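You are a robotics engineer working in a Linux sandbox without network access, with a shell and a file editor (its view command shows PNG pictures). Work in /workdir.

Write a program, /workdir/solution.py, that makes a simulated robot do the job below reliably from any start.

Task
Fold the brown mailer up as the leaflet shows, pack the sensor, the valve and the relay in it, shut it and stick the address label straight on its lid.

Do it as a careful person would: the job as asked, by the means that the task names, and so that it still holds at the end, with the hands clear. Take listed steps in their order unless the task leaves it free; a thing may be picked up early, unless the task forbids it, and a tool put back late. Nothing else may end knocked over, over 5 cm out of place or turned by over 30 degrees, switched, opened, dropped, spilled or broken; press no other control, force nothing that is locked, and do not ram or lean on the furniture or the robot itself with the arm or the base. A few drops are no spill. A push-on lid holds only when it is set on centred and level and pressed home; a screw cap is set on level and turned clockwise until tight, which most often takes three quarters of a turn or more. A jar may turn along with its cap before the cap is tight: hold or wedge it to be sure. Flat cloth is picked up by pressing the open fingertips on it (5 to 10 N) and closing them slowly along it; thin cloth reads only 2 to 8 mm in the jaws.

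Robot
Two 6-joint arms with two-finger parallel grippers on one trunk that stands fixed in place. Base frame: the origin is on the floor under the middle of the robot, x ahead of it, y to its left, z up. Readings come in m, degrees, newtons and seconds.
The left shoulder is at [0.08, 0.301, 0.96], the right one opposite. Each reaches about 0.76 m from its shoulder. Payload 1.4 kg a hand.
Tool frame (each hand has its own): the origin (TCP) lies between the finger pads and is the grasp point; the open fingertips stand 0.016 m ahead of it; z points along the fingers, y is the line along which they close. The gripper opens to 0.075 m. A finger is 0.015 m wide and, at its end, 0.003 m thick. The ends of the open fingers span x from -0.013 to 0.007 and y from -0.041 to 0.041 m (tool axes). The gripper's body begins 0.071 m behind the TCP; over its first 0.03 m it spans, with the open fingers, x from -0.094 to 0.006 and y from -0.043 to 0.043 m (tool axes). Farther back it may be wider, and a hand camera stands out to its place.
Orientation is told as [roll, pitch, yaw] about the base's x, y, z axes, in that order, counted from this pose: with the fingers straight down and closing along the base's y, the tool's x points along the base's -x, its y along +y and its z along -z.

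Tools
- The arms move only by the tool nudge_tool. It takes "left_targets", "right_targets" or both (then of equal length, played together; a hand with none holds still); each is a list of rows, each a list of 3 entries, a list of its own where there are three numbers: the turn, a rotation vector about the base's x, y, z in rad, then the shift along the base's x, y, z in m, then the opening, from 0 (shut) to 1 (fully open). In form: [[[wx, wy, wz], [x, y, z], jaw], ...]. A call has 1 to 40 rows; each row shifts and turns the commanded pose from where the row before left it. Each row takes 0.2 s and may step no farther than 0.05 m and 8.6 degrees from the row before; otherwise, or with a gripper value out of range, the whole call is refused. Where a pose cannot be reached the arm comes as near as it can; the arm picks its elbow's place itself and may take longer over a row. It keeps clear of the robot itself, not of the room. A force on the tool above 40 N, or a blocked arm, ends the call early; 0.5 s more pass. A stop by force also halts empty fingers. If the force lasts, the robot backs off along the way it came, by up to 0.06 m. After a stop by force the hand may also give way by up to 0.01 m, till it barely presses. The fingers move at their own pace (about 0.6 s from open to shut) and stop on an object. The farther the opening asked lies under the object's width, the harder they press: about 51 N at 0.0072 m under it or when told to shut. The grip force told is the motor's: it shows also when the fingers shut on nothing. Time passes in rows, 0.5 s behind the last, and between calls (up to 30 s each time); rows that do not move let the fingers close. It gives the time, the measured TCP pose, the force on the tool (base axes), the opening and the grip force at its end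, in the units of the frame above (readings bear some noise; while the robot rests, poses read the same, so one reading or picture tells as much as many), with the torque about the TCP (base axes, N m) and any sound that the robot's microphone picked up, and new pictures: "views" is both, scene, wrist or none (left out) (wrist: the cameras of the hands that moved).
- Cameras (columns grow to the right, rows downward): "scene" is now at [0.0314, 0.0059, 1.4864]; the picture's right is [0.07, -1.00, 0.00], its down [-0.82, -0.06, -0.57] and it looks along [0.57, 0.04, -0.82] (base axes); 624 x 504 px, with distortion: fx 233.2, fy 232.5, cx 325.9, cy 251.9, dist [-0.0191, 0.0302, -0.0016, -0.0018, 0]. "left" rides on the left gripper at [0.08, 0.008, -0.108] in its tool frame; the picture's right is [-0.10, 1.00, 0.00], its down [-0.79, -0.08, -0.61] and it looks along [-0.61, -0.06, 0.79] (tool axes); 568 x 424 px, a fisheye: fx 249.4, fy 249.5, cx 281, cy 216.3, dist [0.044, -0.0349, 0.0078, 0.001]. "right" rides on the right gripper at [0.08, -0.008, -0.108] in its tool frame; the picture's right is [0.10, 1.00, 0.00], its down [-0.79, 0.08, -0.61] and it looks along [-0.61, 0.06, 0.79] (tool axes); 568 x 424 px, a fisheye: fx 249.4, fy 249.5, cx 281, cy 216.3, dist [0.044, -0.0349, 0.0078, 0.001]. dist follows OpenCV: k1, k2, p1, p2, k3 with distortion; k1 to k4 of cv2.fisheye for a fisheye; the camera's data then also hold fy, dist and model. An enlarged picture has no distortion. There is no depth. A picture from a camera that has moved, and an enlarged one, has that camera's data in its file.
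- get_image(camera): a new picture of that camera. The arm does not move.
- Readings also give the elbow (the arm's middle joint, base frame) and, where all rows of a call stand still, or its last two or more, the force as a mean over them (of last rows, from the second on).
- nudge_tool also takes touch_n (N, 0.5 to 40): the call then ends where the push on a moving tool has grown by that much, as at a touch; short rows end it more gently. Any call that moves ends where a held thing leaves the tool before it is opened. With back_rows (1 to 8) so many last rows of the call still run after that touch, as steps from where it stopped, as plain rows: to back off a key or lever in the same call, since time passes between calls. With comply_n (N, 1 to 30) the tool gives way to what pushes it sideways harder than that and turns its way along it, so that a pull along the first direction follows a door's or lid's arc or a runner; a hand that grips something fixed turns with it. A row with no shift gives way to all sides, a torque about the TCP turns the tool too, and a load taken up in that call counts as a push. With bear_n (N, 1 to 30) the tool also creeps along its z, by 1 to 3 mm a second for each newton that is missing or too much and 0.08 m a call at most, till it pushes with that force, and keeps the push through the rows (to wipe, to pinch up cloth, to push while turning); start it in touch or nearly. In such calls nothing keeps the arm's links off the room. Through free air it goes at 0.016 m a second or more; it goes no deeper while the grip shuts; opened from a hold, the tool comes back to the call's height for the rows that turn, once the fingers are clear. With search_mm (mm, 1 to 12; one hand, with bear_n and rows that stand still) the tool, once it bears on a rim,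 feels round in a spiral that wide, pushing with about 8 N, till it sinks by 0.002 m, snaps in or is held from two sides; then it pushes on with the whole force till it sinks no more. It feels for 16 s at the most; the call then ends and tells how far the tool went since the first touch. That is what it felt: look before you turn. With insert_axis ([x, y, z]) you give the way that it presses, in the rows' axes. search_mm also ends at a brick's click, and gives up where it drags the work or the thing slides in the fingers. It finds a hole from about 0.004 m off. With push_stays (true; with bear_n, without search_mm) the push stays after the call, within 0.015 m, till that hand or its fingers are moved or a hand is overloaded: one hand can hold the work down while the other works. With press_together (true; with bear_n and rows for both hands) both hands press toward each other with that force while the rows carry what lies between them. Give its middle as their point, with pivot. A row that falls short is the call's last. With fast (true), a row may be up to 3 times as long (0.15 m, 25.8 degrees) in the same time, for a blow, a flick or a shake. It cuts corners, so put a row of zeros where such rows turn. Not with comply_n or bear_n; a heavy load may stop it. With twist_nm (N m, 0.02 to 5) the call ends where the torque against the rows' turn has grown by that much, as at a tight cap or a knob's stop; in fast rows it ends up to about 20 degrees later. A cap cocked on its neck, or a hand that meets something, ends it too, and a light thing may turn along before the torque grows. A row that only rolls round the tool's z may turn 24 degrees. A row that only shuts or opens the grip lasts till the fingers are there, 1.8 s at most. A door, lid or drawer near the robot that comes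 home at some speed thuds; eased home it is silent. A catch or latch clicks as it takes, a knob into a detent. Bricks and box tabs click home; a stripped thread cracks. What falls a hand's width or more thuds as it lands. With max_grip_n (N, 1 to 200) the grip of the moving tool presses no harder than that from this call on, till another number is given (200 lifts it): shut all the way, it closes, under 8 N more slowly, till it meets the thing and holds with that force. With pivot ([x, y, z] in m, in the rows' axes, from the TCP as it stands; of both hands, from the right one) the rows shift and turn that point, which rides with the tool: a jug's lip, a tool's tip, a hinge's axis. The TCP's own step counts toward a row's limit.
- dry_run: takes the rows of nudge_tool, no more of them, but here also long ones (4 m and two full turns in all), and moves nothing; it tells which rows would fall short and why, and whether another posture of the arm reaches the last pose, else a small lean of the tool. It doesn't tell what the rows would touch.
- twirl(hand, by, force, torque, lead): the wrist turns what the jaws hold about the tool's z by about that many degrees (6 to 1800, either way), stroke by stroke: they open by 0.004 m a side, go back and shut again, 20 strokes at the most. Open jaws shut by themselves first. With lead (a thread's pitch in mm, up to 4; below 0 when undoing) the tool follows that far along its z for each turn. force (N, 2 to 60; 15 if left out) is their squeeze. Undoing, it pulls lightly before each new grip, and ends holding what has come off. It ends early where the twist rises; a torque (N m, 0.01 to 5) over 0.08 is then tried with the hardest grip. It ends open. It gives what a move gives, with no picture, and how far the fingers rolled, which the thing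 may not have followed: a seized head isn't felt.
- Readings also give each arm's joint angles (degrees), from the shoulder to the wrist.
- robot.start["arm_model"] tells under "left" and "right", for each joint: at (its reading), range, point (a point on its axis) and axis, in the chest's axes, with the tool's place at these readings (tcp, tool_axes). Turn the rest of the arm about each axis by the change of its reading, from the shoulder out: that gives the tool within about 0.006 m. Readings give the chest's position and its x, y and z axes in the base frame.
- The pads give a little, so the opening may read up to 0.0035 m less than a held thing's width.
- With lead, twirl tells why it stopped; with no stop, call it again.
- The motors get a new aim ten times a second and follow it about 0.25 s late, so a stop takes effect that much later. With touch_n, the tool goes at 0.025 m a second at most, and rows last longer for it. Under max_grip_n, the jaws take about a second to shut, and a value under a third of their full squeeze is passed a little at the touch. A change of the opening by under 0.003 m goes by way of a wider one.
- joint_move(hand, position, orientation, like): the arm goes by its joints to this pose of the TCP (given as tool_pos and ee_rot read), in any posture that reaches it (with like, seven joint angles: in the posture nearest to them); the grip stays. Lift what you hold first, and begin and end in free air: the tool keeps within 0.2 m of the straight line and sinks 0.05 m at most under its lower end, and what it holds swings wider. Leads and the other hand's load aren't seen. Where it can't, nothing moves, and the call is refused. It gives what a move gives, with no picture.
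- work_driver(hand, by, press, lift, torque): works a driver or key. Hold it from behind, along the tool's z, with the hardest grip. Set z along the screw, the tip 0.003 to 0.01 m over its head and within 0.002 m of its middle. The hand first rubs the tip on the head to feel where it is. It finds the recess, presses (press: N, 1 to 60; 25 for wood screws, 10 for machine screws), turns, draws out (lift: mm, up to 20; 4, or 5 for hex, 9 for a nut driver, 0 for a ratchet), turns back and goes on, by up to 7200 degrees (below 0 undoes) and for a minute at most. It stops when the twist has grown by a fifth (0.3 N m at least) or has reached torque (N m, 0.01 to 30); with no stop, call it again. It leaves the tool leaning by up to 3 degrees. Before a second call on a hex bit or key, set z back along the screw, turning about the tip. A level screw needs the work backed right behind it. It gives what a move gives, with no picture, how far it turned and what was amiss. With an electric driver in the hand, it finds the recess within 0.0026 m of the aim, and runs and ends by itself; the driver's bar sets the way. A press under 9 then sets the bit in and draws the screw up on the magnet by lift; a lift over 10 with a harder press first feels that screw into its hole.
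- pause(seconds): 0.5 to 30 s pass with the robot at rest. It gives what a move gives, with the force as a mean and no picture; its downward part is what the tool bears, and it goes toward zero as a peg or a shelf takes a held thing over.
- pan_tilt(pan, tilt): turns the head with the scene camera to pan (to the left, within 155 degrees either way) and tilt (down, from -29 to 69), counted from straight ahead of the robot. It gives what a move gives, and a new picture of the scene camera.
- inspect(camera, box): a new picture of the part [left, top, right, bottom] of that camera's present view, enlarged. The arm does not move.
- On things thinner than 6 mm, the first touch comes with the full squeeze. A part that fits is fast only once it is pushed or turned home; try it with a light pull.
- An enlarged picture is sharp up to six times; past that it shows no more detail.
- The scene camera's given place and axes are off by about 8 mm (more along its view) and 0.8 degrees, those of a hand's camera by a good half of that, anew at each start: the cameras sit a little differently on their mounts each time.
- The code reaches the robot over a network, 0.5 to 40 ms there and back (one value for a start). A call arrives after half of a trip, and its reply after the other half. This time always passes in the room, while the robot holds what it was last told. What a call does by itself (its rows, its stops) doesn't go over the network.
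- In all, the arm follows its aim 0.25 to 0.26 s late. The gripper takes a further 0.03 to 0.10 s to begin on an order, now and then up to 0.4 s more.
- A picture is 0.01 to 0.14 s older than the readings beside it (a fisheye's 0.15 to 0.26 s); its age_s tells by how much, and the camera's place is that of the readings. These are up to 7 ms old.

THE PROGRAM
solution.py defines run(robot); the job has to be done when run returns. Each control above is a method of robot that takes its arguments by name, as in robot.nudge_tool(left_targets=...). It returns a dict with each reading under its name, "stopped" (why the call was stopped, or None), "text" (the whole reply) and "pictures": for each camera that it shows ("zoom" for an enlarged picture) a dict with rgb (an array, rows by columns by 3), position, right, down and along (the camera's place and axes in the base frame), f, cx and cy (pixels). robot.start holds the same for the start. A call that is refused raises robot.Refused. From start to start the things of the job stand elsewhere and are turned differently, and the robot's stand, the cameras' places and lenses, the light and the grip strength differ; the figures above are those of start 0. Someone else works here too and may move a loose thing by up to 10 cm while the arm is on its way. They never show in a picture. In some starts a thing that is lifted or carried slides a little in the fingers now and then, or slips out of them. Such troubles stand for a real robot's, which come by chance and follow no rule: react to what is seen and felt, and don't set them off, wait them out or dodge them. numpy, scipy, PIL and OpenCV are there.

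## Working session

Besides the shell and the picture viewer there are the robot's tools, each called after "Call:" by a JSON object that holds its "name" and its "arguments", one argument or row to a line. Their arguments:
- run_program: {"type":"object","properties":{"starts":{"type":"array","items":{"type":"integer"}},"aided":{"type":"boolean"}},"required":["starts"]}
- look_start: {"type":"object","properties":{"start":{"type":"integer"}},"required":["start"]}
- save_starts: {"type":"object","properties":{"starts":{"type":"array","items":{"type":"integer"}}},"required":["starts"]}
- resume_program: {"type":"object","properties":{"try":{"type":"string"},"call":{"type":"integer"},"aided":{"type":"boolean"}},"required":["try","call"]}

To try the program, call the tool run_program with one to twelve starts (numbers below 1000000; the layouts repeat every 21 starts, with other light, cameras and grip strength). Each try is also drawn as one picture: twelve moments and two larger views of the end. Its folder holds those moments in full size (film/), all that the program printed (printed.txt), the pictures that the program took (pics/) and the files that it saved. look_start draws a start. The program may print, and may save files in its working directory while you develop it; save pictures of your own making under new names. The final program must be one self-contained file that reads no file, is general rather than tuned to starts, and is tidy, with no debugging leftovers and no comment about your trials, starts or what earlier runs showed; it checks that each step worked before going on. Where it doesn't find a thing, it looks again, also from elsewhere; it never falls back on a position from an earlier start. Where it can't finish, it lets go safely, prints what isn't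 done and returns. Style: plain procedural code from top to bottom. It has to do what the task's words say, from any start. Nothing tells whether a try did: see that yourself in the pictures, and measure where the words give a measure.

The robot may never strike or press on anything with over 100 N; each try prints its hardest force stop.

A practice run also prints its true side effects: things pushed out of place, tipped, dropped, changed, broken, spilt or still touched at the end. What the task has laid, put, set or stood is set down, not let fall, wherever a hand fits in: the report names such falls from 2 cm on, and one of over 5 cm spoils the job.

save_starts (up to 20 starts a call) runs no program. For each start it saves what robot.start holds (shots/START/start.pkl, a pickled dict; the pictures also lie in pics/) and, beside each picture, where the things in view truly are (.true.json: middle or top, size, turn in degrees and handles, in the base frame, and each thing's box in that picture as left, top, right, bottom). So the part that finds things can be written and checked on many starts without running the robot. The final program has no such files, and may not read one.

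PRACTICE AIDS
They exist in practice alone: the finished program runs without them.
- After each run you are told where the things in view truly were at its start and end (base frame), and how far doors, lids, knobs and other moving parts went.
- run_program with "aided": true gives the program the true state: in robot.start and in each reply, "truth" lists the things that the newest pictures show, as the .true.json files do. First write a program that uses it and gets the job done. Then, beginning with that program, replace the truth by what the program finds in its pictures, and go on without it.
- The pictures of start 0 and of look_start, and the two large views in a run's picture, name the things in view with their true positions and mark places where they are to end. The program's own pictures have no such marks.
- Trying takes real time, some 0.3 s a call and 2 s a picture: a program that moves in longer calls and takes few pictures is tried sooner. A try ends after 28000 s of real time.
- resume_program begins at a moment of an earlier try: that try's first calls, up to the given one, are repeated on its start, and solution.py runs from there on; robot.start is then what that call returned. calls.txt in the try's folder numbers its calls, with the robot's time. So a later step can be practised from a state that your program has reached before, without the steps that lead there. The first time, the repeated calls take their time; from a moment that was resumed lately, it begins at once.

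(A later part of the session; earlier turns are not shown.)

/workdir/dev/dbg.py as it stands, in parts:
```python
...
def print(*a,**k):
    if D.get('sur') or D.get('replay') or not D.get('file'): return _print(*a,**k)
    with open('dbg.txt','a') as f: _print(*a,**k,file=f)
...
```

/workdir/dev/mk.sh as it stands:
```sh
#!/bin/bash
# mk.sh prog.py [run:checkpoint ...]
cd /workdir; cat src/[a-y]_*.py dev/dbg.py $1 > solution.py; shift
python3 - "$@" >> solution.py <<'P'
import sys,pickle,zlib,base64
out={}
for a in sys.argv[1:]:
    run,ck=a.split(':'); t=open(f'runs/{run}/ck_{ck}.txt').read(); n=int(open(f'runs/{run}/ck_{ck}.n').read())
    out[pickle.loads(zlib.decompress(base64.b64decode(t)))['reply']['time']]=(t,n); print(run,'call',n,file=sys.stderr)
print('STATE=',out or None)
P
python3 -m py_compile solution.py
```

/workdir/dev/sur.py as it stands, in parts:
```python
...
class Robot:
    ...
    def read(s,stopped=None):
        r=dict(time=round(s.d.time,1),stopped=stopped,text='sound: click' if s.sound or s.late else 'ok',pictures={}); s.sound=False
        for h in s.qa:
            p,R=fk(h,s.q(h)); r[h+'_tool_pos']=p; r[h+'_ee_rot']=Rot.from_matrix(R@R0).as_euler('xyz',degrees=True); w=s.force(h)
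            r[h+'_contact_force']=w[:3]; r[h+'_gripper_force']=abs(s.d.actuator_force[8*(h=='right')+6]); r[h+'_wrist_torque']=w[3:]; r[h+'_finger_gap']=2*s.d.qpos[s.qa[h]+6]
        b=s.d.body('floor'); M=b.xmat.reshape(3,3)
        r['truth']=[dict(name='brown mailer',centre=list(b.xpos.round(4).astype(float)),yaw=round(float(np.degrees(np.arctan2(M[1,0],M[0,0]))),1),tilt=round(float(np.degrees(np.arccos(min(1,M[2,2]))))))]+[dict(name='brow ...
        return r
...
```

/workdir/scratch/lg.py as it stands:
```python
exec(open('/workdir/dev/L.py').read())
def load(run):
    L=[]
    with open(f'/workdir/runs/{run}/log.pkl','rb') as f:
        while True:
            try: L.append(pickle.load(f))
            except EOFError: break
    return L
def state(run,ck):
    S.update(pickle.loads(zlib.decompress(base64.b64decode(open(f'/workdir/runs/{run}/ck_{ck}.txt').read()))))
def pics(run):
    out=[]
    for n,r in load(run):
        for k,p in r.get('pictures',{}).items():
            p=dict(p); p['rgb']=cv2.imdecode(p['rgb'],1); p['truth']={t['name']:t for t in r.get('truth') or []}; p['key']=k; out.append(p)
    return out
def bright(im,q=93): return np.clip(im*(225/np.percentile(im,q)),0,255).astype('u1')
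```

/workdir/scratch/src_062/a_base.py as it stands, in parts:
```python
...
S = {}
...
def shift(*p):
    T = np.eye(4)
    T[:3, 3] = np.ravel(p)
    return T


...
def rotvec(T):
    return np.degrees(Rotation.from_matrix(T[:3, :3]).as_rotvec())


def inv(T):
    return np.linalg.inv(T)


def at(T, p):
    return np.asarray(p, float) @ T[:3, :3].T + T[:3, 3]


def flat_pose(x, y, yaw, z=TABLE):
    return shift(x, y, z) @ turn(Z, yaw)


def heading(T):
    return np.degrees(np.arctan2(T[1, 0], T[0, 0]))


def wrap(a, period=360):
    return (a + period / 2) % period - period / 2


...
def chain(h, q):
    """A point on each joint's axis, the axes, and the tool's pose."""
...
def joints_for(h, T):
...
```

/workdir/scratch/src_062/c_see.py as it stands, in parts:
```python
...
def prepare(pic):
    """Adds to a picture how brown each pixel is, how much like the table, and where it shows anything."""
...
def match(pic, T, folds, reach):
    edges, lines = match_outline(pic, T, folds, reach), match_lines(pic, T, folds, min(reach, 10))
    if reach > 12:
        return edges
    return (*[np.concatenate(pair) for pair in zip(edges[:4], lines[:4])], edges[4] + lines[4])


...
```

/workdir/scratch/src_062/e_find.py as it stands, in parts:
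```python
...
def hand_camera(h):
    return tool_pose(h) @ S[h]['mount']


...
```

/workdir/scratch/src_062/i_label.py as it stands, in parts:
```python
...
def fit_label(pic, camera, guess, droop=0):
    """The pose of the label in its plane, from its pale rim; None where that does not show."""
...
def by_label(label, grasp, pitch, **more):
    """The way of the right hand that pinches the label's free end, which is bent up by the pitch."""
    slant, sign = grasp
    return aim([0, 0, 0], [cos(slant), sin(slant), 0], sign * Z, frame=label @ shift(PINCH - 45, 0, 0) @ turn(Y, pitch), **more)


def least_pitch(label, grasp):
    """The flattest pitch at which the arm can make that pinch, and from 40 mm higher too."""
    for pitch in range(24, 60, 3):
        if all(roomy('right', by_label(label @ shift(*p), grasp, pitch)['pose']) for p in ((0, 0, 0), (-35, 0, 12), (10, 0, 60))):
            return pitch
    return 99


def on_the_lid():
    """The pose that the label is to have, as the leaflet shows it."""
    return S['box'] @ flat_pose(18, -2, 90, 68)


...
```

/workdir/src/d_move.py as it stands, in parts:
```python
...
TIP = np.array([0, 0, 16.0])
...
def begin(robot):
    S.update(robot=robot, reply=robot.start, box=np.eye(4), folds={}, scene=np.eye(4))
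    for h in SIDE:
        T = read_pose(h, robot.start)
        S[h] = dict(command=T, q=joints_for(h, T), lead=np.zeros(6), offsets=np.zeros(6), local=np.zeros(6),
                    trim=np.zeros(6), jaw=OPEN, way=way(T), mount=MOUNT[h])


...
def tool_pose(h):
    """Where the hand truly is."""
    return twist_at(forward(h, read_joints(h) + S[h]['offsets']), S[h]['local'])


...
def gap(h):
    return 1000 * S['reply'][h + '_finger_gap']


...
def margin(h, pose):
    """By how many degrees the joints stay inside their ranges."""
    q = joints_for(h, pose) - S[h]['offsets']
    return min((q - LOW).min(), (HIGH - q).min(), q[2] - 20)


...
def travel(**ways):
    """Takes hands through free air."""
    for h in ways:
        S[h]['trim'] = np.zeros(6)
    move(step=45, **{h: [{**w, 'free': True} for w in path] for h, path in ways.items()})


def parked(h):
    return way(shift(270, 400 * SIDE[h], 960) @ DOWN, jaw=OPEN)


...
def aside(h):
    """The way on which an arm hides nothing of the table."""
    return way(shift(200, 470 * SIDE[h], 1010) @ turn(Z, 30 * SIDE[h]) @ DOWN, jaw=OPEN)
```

View /workdir/scratch/leaf.png

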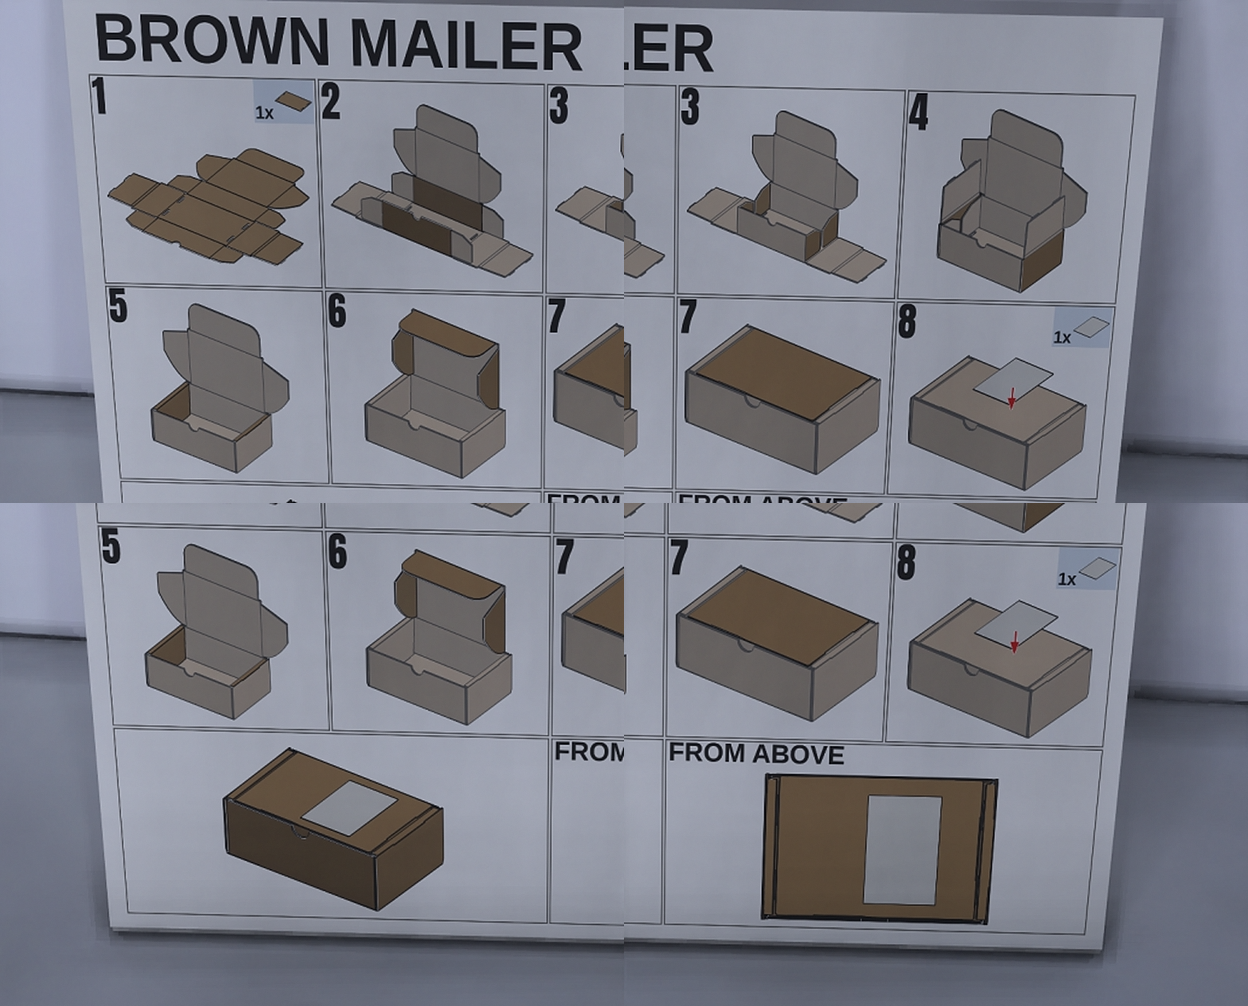

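```bash
cd /workdir; cat dev/L.py; cat > scratch/lab1.py <<'P'
exec(open('/workdir/scratch/lg.py').read())
for s,n in((1,355),(9,395),(11,385),(12,395),(7,369),(3,412)):
    run=f'062_start{s}'; state(run,'lid'); L=load(run)
    T={}
    for name,r in L:
        for t in r.get('truth') or []: T[t['name']]=t
    b=T['brown mailer']; l=T['address label']
    B=flat_pose(b['centre'][0]*1000,b['centre'][1]*1000,b['yaw'])
    print(s,'final label in true box',at(inv(B),np.array(l['centre'])*1000),wrap(l['yaw']-b['yaw']),l['tilt'],b['size'])
    import re
    m=re.search(r'label \[\s*([-\d.]+)\s+([-\d.]+)\s+815. \] ([-\d.]+)',open(f'runs/{run}/dbg.txt').read())
    lab=flat_pose(float(m[1]),float(m[2]),float(m[3]),815)
    name,r=L[n-1]; S['reply']=L[n-2][1]
    p=dict(r['pictures']['right']); p['rgb']=cv2.imdecode(p['rgb'],1); prepare(p)
    cam=hand_camera('right')
    f=fit_label(p,cam,lab)
    print('  cam in label',at(inv(lab),cam[:3,3]), None if f is None else ((inv(lab)@f)[:2,3],heading(inv(lab)@f)))
    for k in range(n,n+9):
        if k<len(L) and 'right_tool_pos' in L[k][1]:
            S['reply']=L[k][1]; print('   ',k+1,at(inv(lab)@tool_pose('right'),TIP),round(gap('right'),1),S['reply']['right_contact_force'])
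P
python3 scratch/lab1.py
```

```text
import glob,pickle,time,sys,json
for f in sorted(glob.glob('/workdir/src/[a-y]_*.py'))+['/workdir/dev/dbg.py']: exec(compile(open(f).read(),f,'exec'))
np.set_printoptions(precision=2,suppress=True,linewidth=200)
1 final label in true box [16.17  1.88 65.  ] 1.0 2 [0.186, 0.118, 0.003]
[0] label [ 518.41 -362.22  815.  ] -24.2 44
  cam in label [-185.25  -55.56  165.2 ] None
    356 [-64.49   2.09   6.68] 36.2 [-0.1, 0.0, 0.5]
    357 [-57.71   6.81  13.54] 36.2 [-1.1, 0.8, -1.1]
    358 [-23.67   3.11   3.5 ] 36.2 [-1.8, 0.0, 1.3]
    359 [-27.48  -0.3   -0.31] 36.2 [0.6, 0.5, 0.5]
    360 [-27.28  -1.48   7.57] 0.1 [-1.9, 1.4, 3.8]
    361 [-10.22   1.84  92.53] 0.1 [-0.2, -0.8, -1.2]
    362 [-235.12  260.8    73.4 ] 0.1 [0.2, 0.6, -0.5]
    363 [-232.61  266.64   74.81] 0.1 [0.6, 2.0, -0.5]
    364 [-233.91  268.29   80.89] 0.1 [1.0, 1.7, -0.1]
9 final label in true box [20.15 -9.16 65.  ] 1.0 2 [0.186, 0.118, 0.003]
[0] label [ 575.94 -423.18  815.  ] -17.7 40
  cam in label [-176.92  -80.84  160.13] None
    396 [-68.65  -2.73   5.25] 36.2 [0.3, -1.0, 0.4]
    397 [-56.44  -0.47  19.46] 36.2 [-1.1, 0.0, 2.3]
    398 [-55.24   0.55  20.33] 36.2 [-1.5, -0.1, -0.1]
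    399 [-61.88  -0.54  11.63] 36.2 [0.4, 0.4, -0.6]
    400 [-27.07   1.11   1.08] 36.2 [-1.5, -0.3, 1.1]
    401 [-28.12   0.01  -2.06] 36.2 [-1.3, 0.7, 1.7]
    402 [-26.92  -0.3   -0.9 ] 36.2 [-0.8, -0.4, 0.4]
    403 [-26.87  -0.08  -0.77] 36.2 [-0.7, 0.4, -0.5]
    404 [-24.19   0.01   9.63] 0.0 [-3.2, 0.8, 3.0]
11 final label in true box [26.85 -2.82 65.  ] 1.0 2 [0.186, 0.118, 0.003]
[0] label [ 501.29 -392.58  815.  ] -25.6 39
  cam in label [-147.54  -96.31  146.75] None
    386 [-65.88 -10.1    3.42] 36.0 [1.3, -0.4, 1.7]
    387 [-52.78  -3.11  23.27] 36.0 [-0.1, -1.3, -1.3]
    388 [-60.75  -7.53  11.96] 36.0 [0.1, 0.7, 1.2]
    389 [-53.55  -3.01  19.64] 36.0 [-0.9, -0.5, -3.0]
    390 [-23.33   1.83   3.96] 36.0 [-1.6, 0.0, 1.6]
    391 [-29.8   -0.96  -2.29] 36.0 [0.5, 0.2, -1.1]
    392 [-24.3    1.53   0.58] 36.0 [-0.8, 0.6, -2.3]
    393 [-30.25  -1.24  -4.  ] 36.0 [0.6, 0.4, -2.8]
    394 [-27.45  -1.17   9.1 ] 0.3 [-0.9, 0.6, -0.6]
12 final label in true box [ 16.34   8.54 100.  ] 0.0 32 [0.186, 0.118, 0.003]
[0] label [ 401.64 -472.52  815.  ] 29.6 40
  cam in label [-185.38    5.78  132.5 ] None
    396 [-55.83 -11.43  15.23] 35.7 [-0.7, -0.2, 0.1]
    397 [-26.53   3.91  -4.24] 35.7 [0.6, -3.3, -1.6]
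    398 [-27.09   0.23  -2.12] 35.7 [1.7, -3.9, -1.2]
    399 [-26.8   -0.43  -0.74] 35.7 [1.1, -3.0, -1.1]
    400 [-26.68  -0.93   0.6 ] 35.7 [1.1, -2.3, -1.7]
    401 [-25.73  -2.84  12.07] 0.2 [1.8, -0.7, 1.4]
    402 [-11.06  -2.44  93.09] 0.2 [-0.1, 0.0, -0.6]
    403 [233.33 381.83  76.22] 0.2 [1.1, -1.1, 0.9]
    404 [239.88 383.19  86.82] 0.2 [1.8, 0.9, 0.4]
7 final label in true box [369.76  97.56  75.  ] 29.0 0 [0.186, 0.118, 0.003]
[0] label [ 505.66 -358.97  815.  ] 30.6 80
  cam in label [ -2.57 -50.45 262.45] (array([-5.41,  0.51]), np.float64(0.5542641582043599))
    370 [-31.92   9.62  30.67] 36.0 [0.6, -0.5, 0.8]
    371 [-24.17   1.53  33.15] 36.0 [-3.5, -1.2, 1.3]
    372 [-24.76   5.83  33.44] 36.0 [-3.7, -0.8, -0.3]
    373 [-25.43   6.6   34.75] 36.0 [-2.8, 0.1, -0.5]
    374 [-29.2    0.74   6.02] 36.0 [0.2, 2.0, 4.4]
    375 [-29.4    0.37   5.83] 36.0 [0.3, 1.9, 7.9]
    376 [-29.43   0.29   5.52] 35.8 [0.3, 3.4, 10.5]
    377 [-29.55   0.45   5.22] 35.8 [-1.6, 3.8, 9.9]
    378 [-20.65  -4.67   3.08] 0.1 [1.1, 2.4, 5.9]
3 final label in true box [444.72 -92.99  76.  ] 6.0 0 [0.186, 0.118, 0.003]
[0] label [ 351.65 -444.82  815.  ] 11.6 80
  cam in label [ 11.89 -51.69 247.4 ] (array([-0.8 ,  2.99]), np.float64(0.6826452003705361))
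    413 [-29.22  10.59  29.16] 35.7 [1.1, -0.4, 0.5]
    414 [-19.78   4.24  31.35] 35.7 [0.9, 0.6, -1.1]
    415 [-19.88   6.72  36.21] 35.7 [-0.2, 0.4, -1.8]
    416 [-22.48   6.43  34.47] 35.7 [-1.8, -0.1, 0.3]
    417 [-26.09   1.96   6.88] 35.6 [0.0, 3.5, 10.3]
    418 [-26.13   1.67   6.58] 35.6 [0.1, 6.0, 14.9]
    419 [-26.29   1.58   6.27] 36.0 [-0.6, 7.3, 20.3]
    420 [-26.47   1.48   5.86] 35.4 [-2.9, 8.6, 22.9]
    421 [-21.58  -2.99   6.42] 26.6 [0.3, -0.3, 3.6]
```

```bash
cd /workdir; cat > scratch/lab2.py <<'P'
exec(open('/workdir/scratch/lg.py').read())
state('062_start1','lid'); S['right']['offsets']*=0
SL=(-40,-30,-20,-10,0,10,20,30,40)
print('slants',SL)
for bx,by in((412,15),(430,-45),(418,0)):
    S['box']=flat_pose(bx,by,-90)
    print('lid',bx,by,[[least_pitch(on_the_lid(),(s,g)) for s in SL] for g in(1,-1)])
for s in range(20):
    d=json.load(open(f'/workdir/shots/{s}/pics/000_scene.true.json'))
    t={t['name']:t for t in d}['address label'] if isinstance(d,list) else {t['name']:t for t in d['things']}['address label']
    lab=flat_pose(t['centre'][0]*1000,t['centre'][1]*1000,t['yaw']+90,815)
    print(s,lab[:2,3],t['yaw']+90,[[least_pitch(lab,(s,g)) for s in SL] for g in(1,-1)])
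P
python3 scratch/lab2.py
```

```text
slants (-40, -30, -20, -10, 0, 10, 20, 30, 40)
lid 412 15 [[99, 99, 99, 99, 99, 99, 99, 99, 39], [99, 30, 27, 39, 45, 45, 48, 51, 54]]
lid 430 -45 [[99, 99, 99, 99, 99, 99, 45, 39, 33], [24, 24, 24, 33, 42, 45, 48, 48, 48]]
lid 418 0 [[99, 99, 99, 99, 99, 99, 99, 99, 36], [99, 24, 24, 36, 45, 45, 48, 51, 51]]
0 [ 511. -193.] -21.0 [[99, 99, 99, 99, 99, 24, 24, 27, 30], [99, 24, 24, 24, 24, 24, 24, 24, 27]]
1 [ 513. -358.] -22.0 [[99, 99, 24, 24, 24, 24, 24, 24, 24], [24, 24, 24, 24, 24, 24, 24, 27, 27]]
2 [ 435. -265.] -26.0 [[99, 99, 99, 99, 99, 99, 45, 48, 42], [24, 24, 24, 24, 24, 36, 45, 39, 48]]
3 [ 356. -446.] 12.0 [[99, 48, 24, 24, 24, 24, 24, 24, 33], [99, 99, 99, 99, 99, 99, 99, 99, 99]]
4 [ 576. -438.] 27.0 [[24, 24, 24, 24, 24, 24, 24, 99, 99], [24, 24, 24, 99, 99, 99, 99, 99, 99]]
5 [ 546. -409.] 36.0 [[24, 24, 24, 24, 24, 24, 24, 99, 99], [27, 24, 99, 99, 99, 99, 99, 99, 99]]
6 [ 571. -378.] 7.0 [[24, 24, 24, 24, 24, 24, 24, 24, 24], [24, 24, 24, 24, 24, 24, 24, 99, 99]]
7 [ 506. -354.] 30.0 [[27, 24, 24, 24, 24, 24, 24, 24, 99], [33, 30, 24, 99, 99, 99, 99, 99, 99]]
8 [ 413. -461.] 31.0 [[27, 24, 24, 24, 24, 24, 24, 99, 99], [99, 99, 99, 99, 99, 99, 99, 99, 99]]
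9 [ 569. -414.] -15.0 [[24, 24, 24, 24, 24, 24, 24, 24, 24], [24, 24, 24, 24, 24, 24, 24, 24, 24]]
10 [ 558. -380.] 8.0 [[24, 24, 24, 24, 24, 24, 24, 24, 24], [24, 24, 24, 24, 24, 24, 24, 99, 99]]
11 [ 506. -389.] -23.0 [[99, 99, 24, 24, 24, 24, 24, 24, 24], [24, 24, 24, 24, 24, 24, 24, 27, 24]]
12 [ 389. -476.] 30.0 [[24, 24, 24, 24, 24, 24, 30, 99, 99], [99, 99, 99, 99, 99, 99, 99, 99, 99]]
13 [ 588. -373.] -22.0 [[99, 24, 24, 24, 24, 24, 24, 24, 24], [24, 24, 24, 24, 24, 24, 24, 24, 24]]
14 [ 462. -415.] 20.0 [[30, 24, 24, 24, 24, 24, 24, 24, 99], [36, 33, 27, 99, 99, 99, 99, 99, 99]]
15 [ 589. -462.] 27.0 [[24, 24, 24, 24, 24, 24, 24, 99, 99], [24, 24, 24, 99, 99, 99, 99, 99, 99]]
16 [ 533. -230.] -25.0 [[99, 99, 99, 99, 99, 24, 24, 27, 27], [99, 24, 24, 24, 24, 24, 24, 24, 24]]
17 [ 492. -490.] -15.0 [[24, 24, 24, 24, 24, 24, 24, 24, 24], [24, 24, 24, 24, 24, 24, 24, 24, 99]]
18 [ 465. -396.] 37.0 [[27, 24, 24, 24, 24, 24, 24, 99, 99], [99, 99, 99, 99, 99, 99, 99, 99, 99]]
19 [ 656. -424.] -26.0 [[99, 24, 24, 24, 24, 24, 24, 24, 24], [24, 24, 24, 24, 24, 24, 24, 24, 24]]
```

```bash
cd /workdir; cat > scratch/lab3.py <<'P'
exec(open('/workdir/scratch/lg.py').read())
state('062_start1','lid'); S['right']['offsets']*=0
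np.set_printoptions(precision=0)
S['box']=flat_pose(418,0,-90)
def pr(lab,g,p):
    T=by_label(lab,g,p)['pose']; q=joints_for('right',T)
    o=np.vstack([chain('right',q)[0][3:5], at(T,[[88,0,-120],[-96,45,-70],[-96,-45,-70]])])
    print(g,p,q,round(margin('right',T)),o.round().astype(int).tolist())
for g in((0,1),(20,1),(30,1),(-20,-1),(0,-1)):
  for p in(30,45,60,70): pr(on_the_lid(),g,p)
print('feeder 8')
for g in((-30,-1),(-10,-1),(0,1),(20,1),(30,1)):
  for p in(24,45): pr(flat_pose(413,-461,31,815),g,p)
print('feeder 18')
for g in((-30,-1),(-10,-1),(0,1),(20,1),(30,1)):
  for p in(24,45): pr(flat_pose(465,-396,37,815),g,p)
P
python3 scratch/lab3.py
```

```text
(0, 1) 30 [ 54.  30. 143. -39. 135. 125.] -7 [[200, -105, 951], [231, -62, 899], [271, 70, 876], [337, -114, 890], [292, -114, 812]]
(0, 1) 45 [ 50.  23. 135. -11. 123. 130.] -12 [[234, -93, 999], [260, -62, 937], [293, 70, 904], [360, -114, 901], [296, -114, 837]]
(0, 1) 60 [ 45.  23. 123.  12. 111. 131.] -13 [[278, -82, 1034], [298, -62, 966], [321, 70, 926], [385, -114, 905], [307, -114, 860]]
(0, 1) 70 [ 42.  25. 114.  25. 103. 130.] -12 [[312, -75, 1051], [327, -62, 979], [342, 70, 936], [402, -114, 904], [317, -114, 873]]
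(20, 1) 30 [ 43.  36. 152. -69. 107. 111.] 7 [[206, -165, 923], [254, -122, 886], [252, 18, 887], [370, -138, 871], [325, -138, 793]]
(20, 1) 45 [ 39.  24. 146. -39.  99. 117.] 1 [[236, -156, 968], [279, -122, 918], [277, 18, 920], [387, -138, 874], [323, -138, 810]]
(20, 1) 60 [ 35.  21. 136. -13.  90. 120.] -2 [[276, -147, 1004], [311, -122, 943], [310, 18, 945], [404, -138, 872], [326, -138, 827]]
(20, 1) 70 [ 33.  22. 128.   2.  84. 121.] -3 [[307, -140, 1021], [336, -122, 955], [335, 18, 956], [415, -138, 868], [330, -138, 838]]
(30, 1) 30 [ 36.  41. 153. -78.  92. 107.] 10 [[217, -186, 908], [271, -147, 876], [249, -10, 889], [389, -144, 860], [344, -144, 782]]
(30, 1) 45 [ 33.  29. 148. -49.  85. 113.] 5 [[244, -179, 950], [293, -147, 904], [275, -10, 922], [402, -144, 859], [338, -144, 795]]
(30, 1) 60 [ 30.  24. 139. -24.  78. 117.] 1 [[280, -171, 982], [321, -147, 926], [308, -10, 948], [415, -144, 853], [337, -144, 808]]
(30, 1) 70 [ 28.  25. 132.  -8.  73. 118.] 0 [[309, -166, 999], [343, -147, 936], [334, -10, 960], [422, -144, 848], [338, -144, 817]]
(-20, -1) 30 [ 63.  52.  91.  29. 152. -19.] 26 [[250, 77, 960], [254, 86, 886], [252, -54, 887], [325, 102, 793], [370, 102, 871]]
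(-20, -1) 45 [ 60.  51.  84.  42. 138. -22.] 40 [[277, 83, 992], [279, 86, 918], [277, -54, 920], [323, 102, 810], [387, 102, 874]]
(-20, -1) 60 [ 57.  53.  74.  55. 125. -27.] 33 [[312, 88, 1017], [311, 86, 943], [310, -54, 945], [326, 102, 827], [404, 102, 872]]
(-20, -1) 70 [ 54.  57.  64.  65. 117. -31.] 23 [[340, 92, 1028], [336, 86, 955], [335, -54, 956], [330, 102, 838], [415, 102, 868]]
(0, -1) 30 [ 62.  38. 122. -19. 140. -46.] 38 [[210, -15, 957], [231, 26, 899], [271, -106, 876], [292, 78, 812], [337, 78, 890]]
(0, -1) 45 [ 58.  34. 114.   4. 127. -41.] 51 [[242, -3, 1002], [260, 26, 937], [293, -106, 904], [296, 78, 837], [360, 78, 901]]
(0, -1) 60 [ 54.  35. 103.  23. 114. -40.] 64 [[284, 7, 1036], [298, 26, 966], [321, -106, 926], [307, 78, 860], [385, 78, 905]]
(0, -1) 70 [ 51.  38.  94.  35. 105. -41.] 53 [[316, 13, 1051], [327, 26, 979], [342, -106, 936], [317, 78, 873], [402, 78, 904]]
feeder 8
(-30, -1) 24 [ -39.   46.  165.  -95.   55. -118.] -7 [[165, -386, 902], [217, -428, 870], [267, -558, 881], [288, -389, 785], [320, -370, 867]]
(-30, -1) 45 [ -32.   21.  163.  -53.   71. -132.] -14 [[193, -384, 959], [241, -414, 911], [296, -541, 929], [282, -393, 802], [336, -360, 866]]
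(-10, -1) 24 [ -51.   29.  152.  -38.   30. -143.] -25 [[188, -457, 944], [217, -492, 885], [305, -599, 876], [265, -422, 802], [296, -404, 884]]
(-10, -1) 45 [ -43.   15.  147.   -9.   52. -150.] -32 [[222, -450, 1002], [247, -473, 937], [332, -583, 921], [265, -422, 831], [320, -389, 895]]
(0, 1) 24 [-55.  41. 113.  16.  24.  10.] 22 [[263, -589, 962], [270, -598, 889], [238, -463, 870], [388, -588, 891], [356, -607, 809]]
(0, 1) 45 [-49.  33. 111.  26.  46.  14.] 44 [[294, -570, 1017], [302, -579, 944], [262, -449, 911], [414, -572, 908], [360, -605, 844]]
(20, 1) 24 [-52.  63.  74.  75.  27. -26.] 13 [[345, -668, 941], [321, -637, 879], [248, -518, 879], [430, -591, 876], [398, -609, 793]]
(20, 1) 45 [-48.  54.  79.  65.  44.  -5.] 23 [[363, -637, 996], [349, -621, 925], [276, -501, 927], [450, -579, 881], [395, -611, 817]]
(30, 1) 24 [-50.  77.  51. 100.  31. -39.] -12 [[384, -691, 921], [350, -650, 870], [259, -544, 881], [450, -586, 867], [418, -605, 785]]
(30, 1) 45 [-47.  66.  59.  85.  45. -13.] 3 [[400, -663, 975], [374, -635, 911], [288, -527, 929], [466, -576, 866], [411, -609, 802]]
feeder 18
(-30, -1) 24 [ -22.   45.  161.  -93.   65. -113.] -5 [[203, -358, 899], [267, -384, 870], [330, -508, 881], [334, -337, 785], [363, -315, 867]]
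(-30, -1) 45 [ -16.   23.  158.  -52.   79. -125.] -7 [[233, -351, 957], [289, -367, 911], [357, -488, 929], [327, -342, 802], [378, -304, 866]]
(-10, -1) 24 [ -35.   32.  152.  -52.   37. -130.] -12 [[227, -416, 934], [273, -447, 885], [373, -545, 876], [313, -373, 802], [343, -351, 884]]
(-10, -1) 45 [ -27.   17.  145.  -15.   56. -140.] -22 [[265, -407, 998], [301, -426, 937], [397, -526, 921], [314, -373, 831], [365, -335, 895]]
(0, 1) 24 [-42.  41. 117.  -1.  26.  26.] 24 [[315, -528, 957], [337, -548, 889], [291, -417, 870], [453, -525, 891], [424, -547, 809]]
(0, 1) 45 [-36.  34. 110.  20.  47.  23.] 45 [[350, -513, 1015], [367, -525, 944], [314, -400, 911], [478, -506, 908], [427, -545, 844]]
(20, 1) 24 [-40.  61.  76.  63.  24. -14.] 22 [[412, -598, 948], [392, -581, 879], [306, -470, 879], [495, -523, 876], [466, -545, 793]]
(20, 1) 45 [-36.  54.  77.  60.  43.   3.] 28 [[430, -570, 998], [418, -562, 925], [332, -451, 927], [514, -509, 881], [463, -547, 817]]
(30, 1) 24 [-39.  77.  49.  94.  27. -30.] -6 [[459, -620, 927], [422, -590, 870], [320, -495, 881], [515, -517, 867], [485, -539, 785]]
(30, 1) 45 [-35.  68.  55.  83.  43.  -6.] 5 [[470, -592, 978], [444, -573, 911], [347, -475, 929], [530, -505, 866], [479, -543, 802]]
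```

```bash
cd /workdir; cat > dev/e33.py <<'P'
def run(robot):
    begin(robot)
    travel(left=[aside('left')])
    def dry(T):
        c=S['right']['command']; v=np.r_[(T-c)[:3,3],rotvec(T@inv(c))]
        r=robot.dry_run(right_targets=[[list(np.radians(v[3:])),list(v[:3]/1000),0]])
        return r['text']
    for g in ((20,1),(0,-1)):
        S['box']=flat_pose(440,-20,-90)
        travel(right=[by_label(on_the_lid()@shift(0,0,90),g,40)])
        for by in (10,-40):
          for p in (24,33):
            for bx in (418,390,360):
                S['box']=flat_pose(bx,by,-90); T=by_label(on_the_lid(),g,p)['pose']
                print(g,by,p,bx,chain('right',joints_for('right',T))[0][3].round(),round(margin('right',T)),dry(T)[:150].replace('\n',' '))
        travel(right=[parked('right')])
P
dev/mk.sh dev/e33.py
```

```text
(no output)
```

Call:
{"name": "run_program", "arguments": {
  "starts": [1],
  "aided": true
}}

```text
start 1: the program ran to its end; ended at 20 s after 29 calls; force stops 0; side effects: none; picture: runs/063_start1/film.png
truly, at the start (base frame, m): brown mailer middle [0.411, 0.009, 0.741], turned -79.0 degrees; sensor middle [0.532, 0.277, 0.748], turned 169.0 degrees; brown mailer inside top [0.415, 0.01, 0.743], turned -79.0 degrees; valve middle [0.412, 0.402, 0.749], turned -170.0 degrees; relay middle [0.496, 0.401, 0.75], turned -95.0 degrees; address label middle [0.513, -0.358, 0.815], turned -112.0 degrees; brown mailer left inner wall middle [0.375, 0.203, 0.741], turned to 0.0 degrees (shut 90.0, open 0.0); brown mailer left wall top middle [0.381, 0.168, 0.741], turned to 0.0 degrees (shut 90.0, open 0.0); brown mailer left outer wall middle [0.388, 0.133, 0.741], turned to -0.0 degrees (shut 90.0, open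 0.0); brown mailer left front ear middle [0.301, 0.107, 0.741], turned to -0.0 degrees (shut 90.0, open 0.0); brown mailer left back ear middle [0.478, 0.14, 0.741], turned to 0.0 degrees (shut 90.0, open 0.0); label feeder middle [0.548, -0.372, 0.777], turned -112.0 degrees; brown mailer left lid wing middle [0.57, 0.147, 0.741], turned to 0.0 degrees (shut 90.0, open 0.0); brown mailer front wall middle [0.321, -0.008, 0.741], turned to 0.0 degrees (shut 90.0, open 0.0); brown mailer right inner wall middle [0.447, -0.185, 0.741], turned to 0.0 degrees (shut 90.0, open 0.0); brown mailer back wall middle [0.501, 0.026, 0.741], turned to -0.0 degrees (shut 90.0, open 0.0)
truly, at the end (base frame, m): brown mailer middle [0.411, 0.009, 0.741], turned -79.0 degrees; sensor middle [0.532, 0.277, 0.748], turned 169.0 degrees; brown mailer inside top [0.415, 0.01, 0.743], turned -79.0 degrees; valve middle [0.412, 0.402, 0.749], turned -170.0 degrees; relay middle [0.496, 0.401, 0.75], turned -95.0 degrees; address label middle [0.513, -0.358, 0.815], turned -112.0 degrees; label feeder middle [0.548, -0.372, 0.777], turned -112.0 degrees; brown mailer right inner wall middle [0.447, -0.185, 0.741], turned to 0.0 degrees (shut 90.0, open 0.0); brown mailer right front ear middle [0.343, -0.122, 0.741], turned to -0.0 degrees (shut 90.0, open 0.0); brown mailer right wall top middle [0.44, -0.15, 0.741], turned to 0.0 degrees (shut 90.0, open 0.0); brown mailer right outer wall middle [0.434, -0.115, 0.741], turned to -0.0 degrees (shut 90.0, open 0.0); brown mailer left inner wall middle [0.375, 0.203, 0.741], turned to 0.0 degrees (shut 90.0, open 0.0)
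truly, parts that move: brown mailer left inner wall turns from 90 (shut) to 0 (open) degrees: 0 at the start, 0 to 0 on the way, 0 at the end; brown mailer left wall top turns from 90 (shut) to 0 (open) degrees: 0 at the start, 0 to 0 on the way, 0 at the end; brown mailer left outer wall turns from 90 (shut) to 0 (open) degrees: -0 at the start, -0 to -0 on the way, -0 at the end; brown mailer left front ear turns from 90 (shut) to 0 (open) degrees: -0 at the start, -0 to -0 on the way, -0 at the end; brown mailer left back ear turns from 90 (shut) to 0 (open) degrees: 0 at the start, 0 to 0 on the way, 0 at the end; brown mailer left lid wing turns from 90 (shut) to 0 (open) degrees: 0 at the start, 0 to 0 on the way, 0 at the end; brown mailer front wall turns from 90 (shut) to 0 (open) degrees: 0 at the start, 0 to 0 on the way, 0 at the end; brown mailer right inner wall turns from 90 (shut) to 0 (open) degrees: 0 at the start, 0 to 0 on the way, 0 at the end
(20, 1) 10 24 418 [ 199. -160.  902.] 8 every row is in reach
(20, 1) 10 24 390 [ 175. -163.  903.] 5 every row is in reach
(20, 1) 10 24 360 [ 151. -166.  905.] 2 right hand would fall short: row 1 (row 1: the arm would meet the robot's body; short by 0.005 m and 1.0 degrees; no clear posture reaches the last po
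(20, 1) 10 33 418 [ 213. -155.  933.] 5 every row is in reach
(20, 1) 10 33 390 [ 188. -158.  934.] 2 every row is in reach
(20, 1) 10 33 360 [ 164. -161.  935.] -1 every row is in reach
(20, 1) -40 24 418 [ 192. -202.  901.] -2 every row is in reach
(20, 1) -40 24 390 [ 167. -206.  901.] -7 right hand would fall short: row 1 (row 1: joint 4 at its end (1 is at the shoulder); short by 0.009 m and 1.0 degrees; no clear posture reaches the l
(20, 1) -40 24 360 [ 143. -211.  902.] -13 right hand would fall short: row 1 (row 1: joint 4 at its end (1 is at the shoulder); short by 0.017 m and 2.0 degrees; no clear posture reaches the l
(20, 1) -40 33 418 [ 206. -198.  932.] 10 every row is in reach
(20, 1) -40 33 390 [ 181. -201.  932.] 7 every row is in reach
(20, 1) -40 33 360 [ 156. -206.  933.] 4 every row is in reach
(0, -1) 10 24 418 [200. -11. 935.] 33 every row is in reach
(0, -1) 10 24 390 [177.  -8. 939.] 30 every row is in reach
(0, -1) 10 24 360 [152.  -3. 944.] 27 right hand would fall short: row 1 (row 1: the arm would meet the robot's body; short by 0.005 m and 1.0 degrees; no clear posture reaches the last po
(0, -1) 10 33 418 [216.  -2. 967.] 40 every row is in reach
(0, -1) 10 33 390 [192.   0. 970.] 38 every row is in reach
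(0, -1) 10 33 360 [167.   4. 973.] 36 every row is in reach
(0, -1) -40 24 418 [195. -62. 932.] 35 every row is in reach
(0, -1) -40 24 390 [173. -60. 936.] 32 every row is in reach
(0, -1) -40 24 360 [149. -56. 941.] 29 right hand would fall short: row 1 (row 1: the arm would meet the robot's body; short by 0.005 m and 1.0 degrees; no clear posture reaches the last po
(0, -1) -40 33 418 [212. -54. 965.] 42 every row is in reach
(0, -1) -40 33 390 [188. -52. 968.] 40 every row is in reach
(0, -1) -40 33 360 [164. -49. 971.] 37 every row is in reach
```

```bash
cd /workdir; python3 - <<'P'
import cv2,numpy as np
a=[cv2.imread(f'/workdir/runs/062_start{s}/film/'+sorted(__import__('os').listdir(f'/workdir/runs/062_start{s}/film'))[-1]) for s in (1,3,7,12)]
print(a[0].shape)
a=[cv2.resize(i,(780,int(780*i.shape[0]/i.shape[1]))) for i in a]
cv2.imwrite('/workdir/scratch/m.png',np.vstack([np.hstack(a[:2]),np.hstack(a[2:])]))
P
```

```text
(400, 640, 3)
```

View /workdir/scratch/m.png

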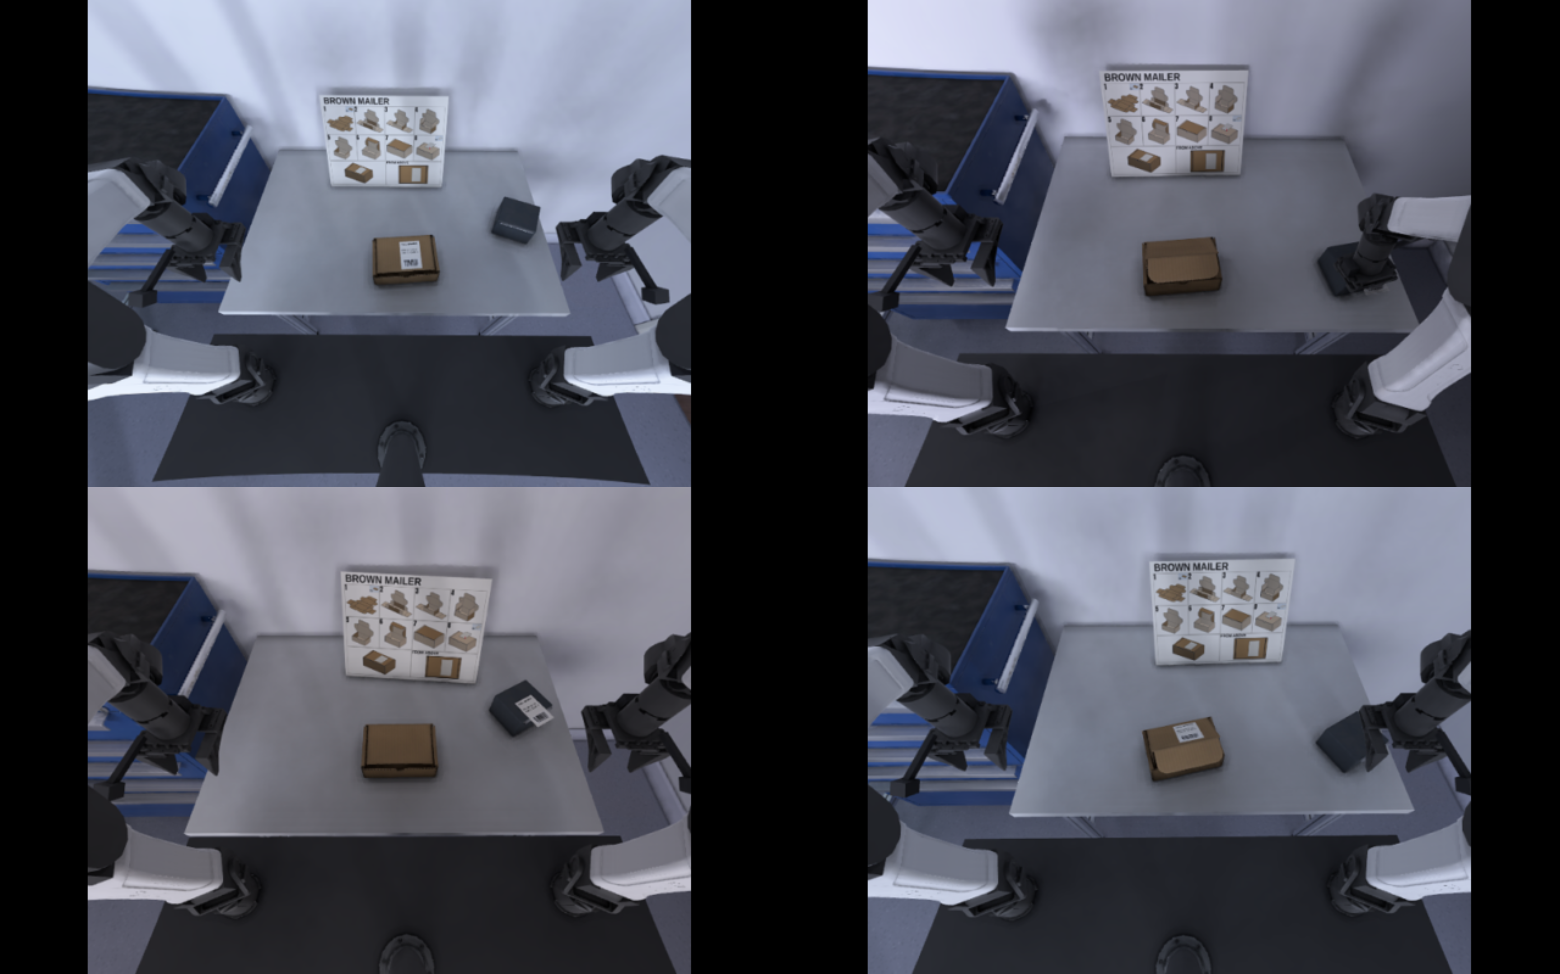

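```bash
cd /workdir; cat > dev/est.py <<'P'
import re,sys,glob,collections
M={'back earL':'Lbackear','back earR':'Rbackear','front earL':'Lfrontear','front earR':'Rfrontear','front':'front','back':'back','outerL':'Louter','outerR':'Router','lid':'lid','wingL':'Llidwing','wingR':'Rlidwing','tuck':'tuckflap'}
R=collections.OrderedDict()
for f in sorted(glob.glob(f'/workdir/runs/{sys.argv[1]}_start*/dbg.txt')):
    s=f.split('start')[1].split('/')[0]; cur=[]
    for l in open(f):
        m=re.match(r"\[(\d+)\] look\s+\[.*?\] (\{.*?\}) ([\d.]+)(.*)",l)
        if m and m[2]!='{}':
            T=dict(re.findall(r'(\w+)=(-?\d+)',m[4])); cur.append({k:(v,T.get(M[k],'?'),m[3]) for k,v in eval(m[2]).items()})
        if l.startswith('CHECKPOINT') or l.startswith('Traceback'):
            name=l.split()[1] if l[0]=='C' else 'FAILED'
            for i,c in enumerate(cur):
                for k,v in c.items(): R.setdefault((name,i-len(cur),k),[]).append('%s:%s/%s'%(s,v[0],v[1])+('' if float(v[2])>0.55 else '(%s)'%v[2]))
            cur=[]
for k,v in R.items():
    if len(sys.argv)<3 or k[0] in sys.argv[2:]: print(k,' '.join(v))
P
python3 dev/est.py 062 first_ear front_wall ears first_flap second_side wings lid
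```

```text
('first_ear', -1, 'back earL') 0:95/94 1:95/? 10:95/? 11:95/? 12:94/94 2:94/94 3:95/95 4:95/94 5:95/? 7:94/94 9:94/?
('front_wall', -2, 'front') 0:10/? 1:10/? 10:11/? 11:10/? 12:9/? 2:10/11 3:10/? 4:9/? 5:9/? 7:10/11 9:10/?
('front_wall', -1, 'front') 0:86/? 1:83/? 10:88/? 11:83/? 12:86/? 2:83/84 3:83/? 4:87/? 5:84/? 7:83/85 9:80/?
('front_wall', -1, 'front earL') 0:-41/? 1:-38/-38 10:-35/-28 11:-38/-38 12:-34/-27 2:-38/-38 3:-36/-37 4:-38/-13 5:-38/-38 7:-38/-38 9:-32/-32
('front_wall', -1, 'front earR') 0:-39/? 1:-37/-38 10:-35/-28 11:-38/-38 12:-35/-27 2:-38/-38 3:-37/-37 4:-37/-13 5:-37/-38 7:-39/-38 9:-32/-32
('ears', -1, 'front') 1:83/? 10:88/? 11:83/? 12:86/? 2:83/85 3:83/? 4:87/? 5:84/? 7:84/86 9:80/?
('ears', -1, 'front earL') 1:90/92 10:90/91 11:90/92 12:90/91 2:90/92 3:90/91 4:90/93 5:90/92 7:90/92 9:90/92
('ears', -1, 'front earR') 1:90/92 10:90/91 11:90/92 12:90/91 2:90/92 3:90/92 4:90/92 5:90/92 7:90/? 9:90/92
('ears', -1, 'back earR') 1:94/94 10:94/94 11:94/? 12:94/93 2:86/? 3:94/? 4:94/94 5:94/94 7:93/? 9:94/93
('first_flap', -1, 'outerL') 1:45/44 10:44/44 11:45/44 12:44/44 3:44/44 4:45/44 5:45/44 9:45/44
('second_side', -1, 'back') 1:84/? 10:84/? 11:84/? 12:84/? 3:84/? 5:84/? 7:84/? 9:84/?
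('second_side', -1, 'lid') 1:1/? 10:-1/? 11:1/? 12:1/? 3:1/? 5:0/? 7:1/? 9:1/?
('wings', -3, 'lid') 1:2/? 11:3/? 12:2/? 3:1/? 7:2/? 9:1/?
('wings', -3, 'wingL') 1:55/53 11:57/56 12:53/52 3:55/55 7:57/56 9:55/54
('wings', -3, 'wingR') 1:56/55 11:53/51 12:58/57 3:55/54 7:54/52 9:55/54
('wings', -2, 'lid') 1:1/? 11:1/? 12:0/? 3:0/? 7:0/? 9:0/?
('wings', -2, 'wingL') 1:93/91 11:93/92 12:93/91 3:93/92 7:92/91 9:93/92
('wings', -2, 'wingR') 1:56/55 11:53/51 12:58/57 3:54/54 7:54/52 9:55/54
('wings', -1, 'lid') 1:0/? 11:1/? 12:0/? 3:0/? 7:0/? 9:0/?
('wings', -1, 'wingL') 1:93/91 11:93/92 12:92/91 3:93/92 7:92/91 9:93/92
('wings', -1, 'wingR') 1:93/91 11:93/92 12:93/91 3:93/92 7:94/92 9:93/92
('lid', -2, 'lid') 1:40/29 11:40/31 12:39/30 3:38/32 7:42/31 9:39/30
('lid', -2, 'tuck') 1:57/54 11:56/59 12:55/50 3:55/55 7:57/59 9:55/57
('lid', -1, 'lid') 1:90/?(0.54) 11:90/?(0.55) 12:90/? 3:90/?(0.54) 7:90/?(0.54) 9:90/?
('first_flap', -1, 'outerR') 2:45/? 7:45/44
```

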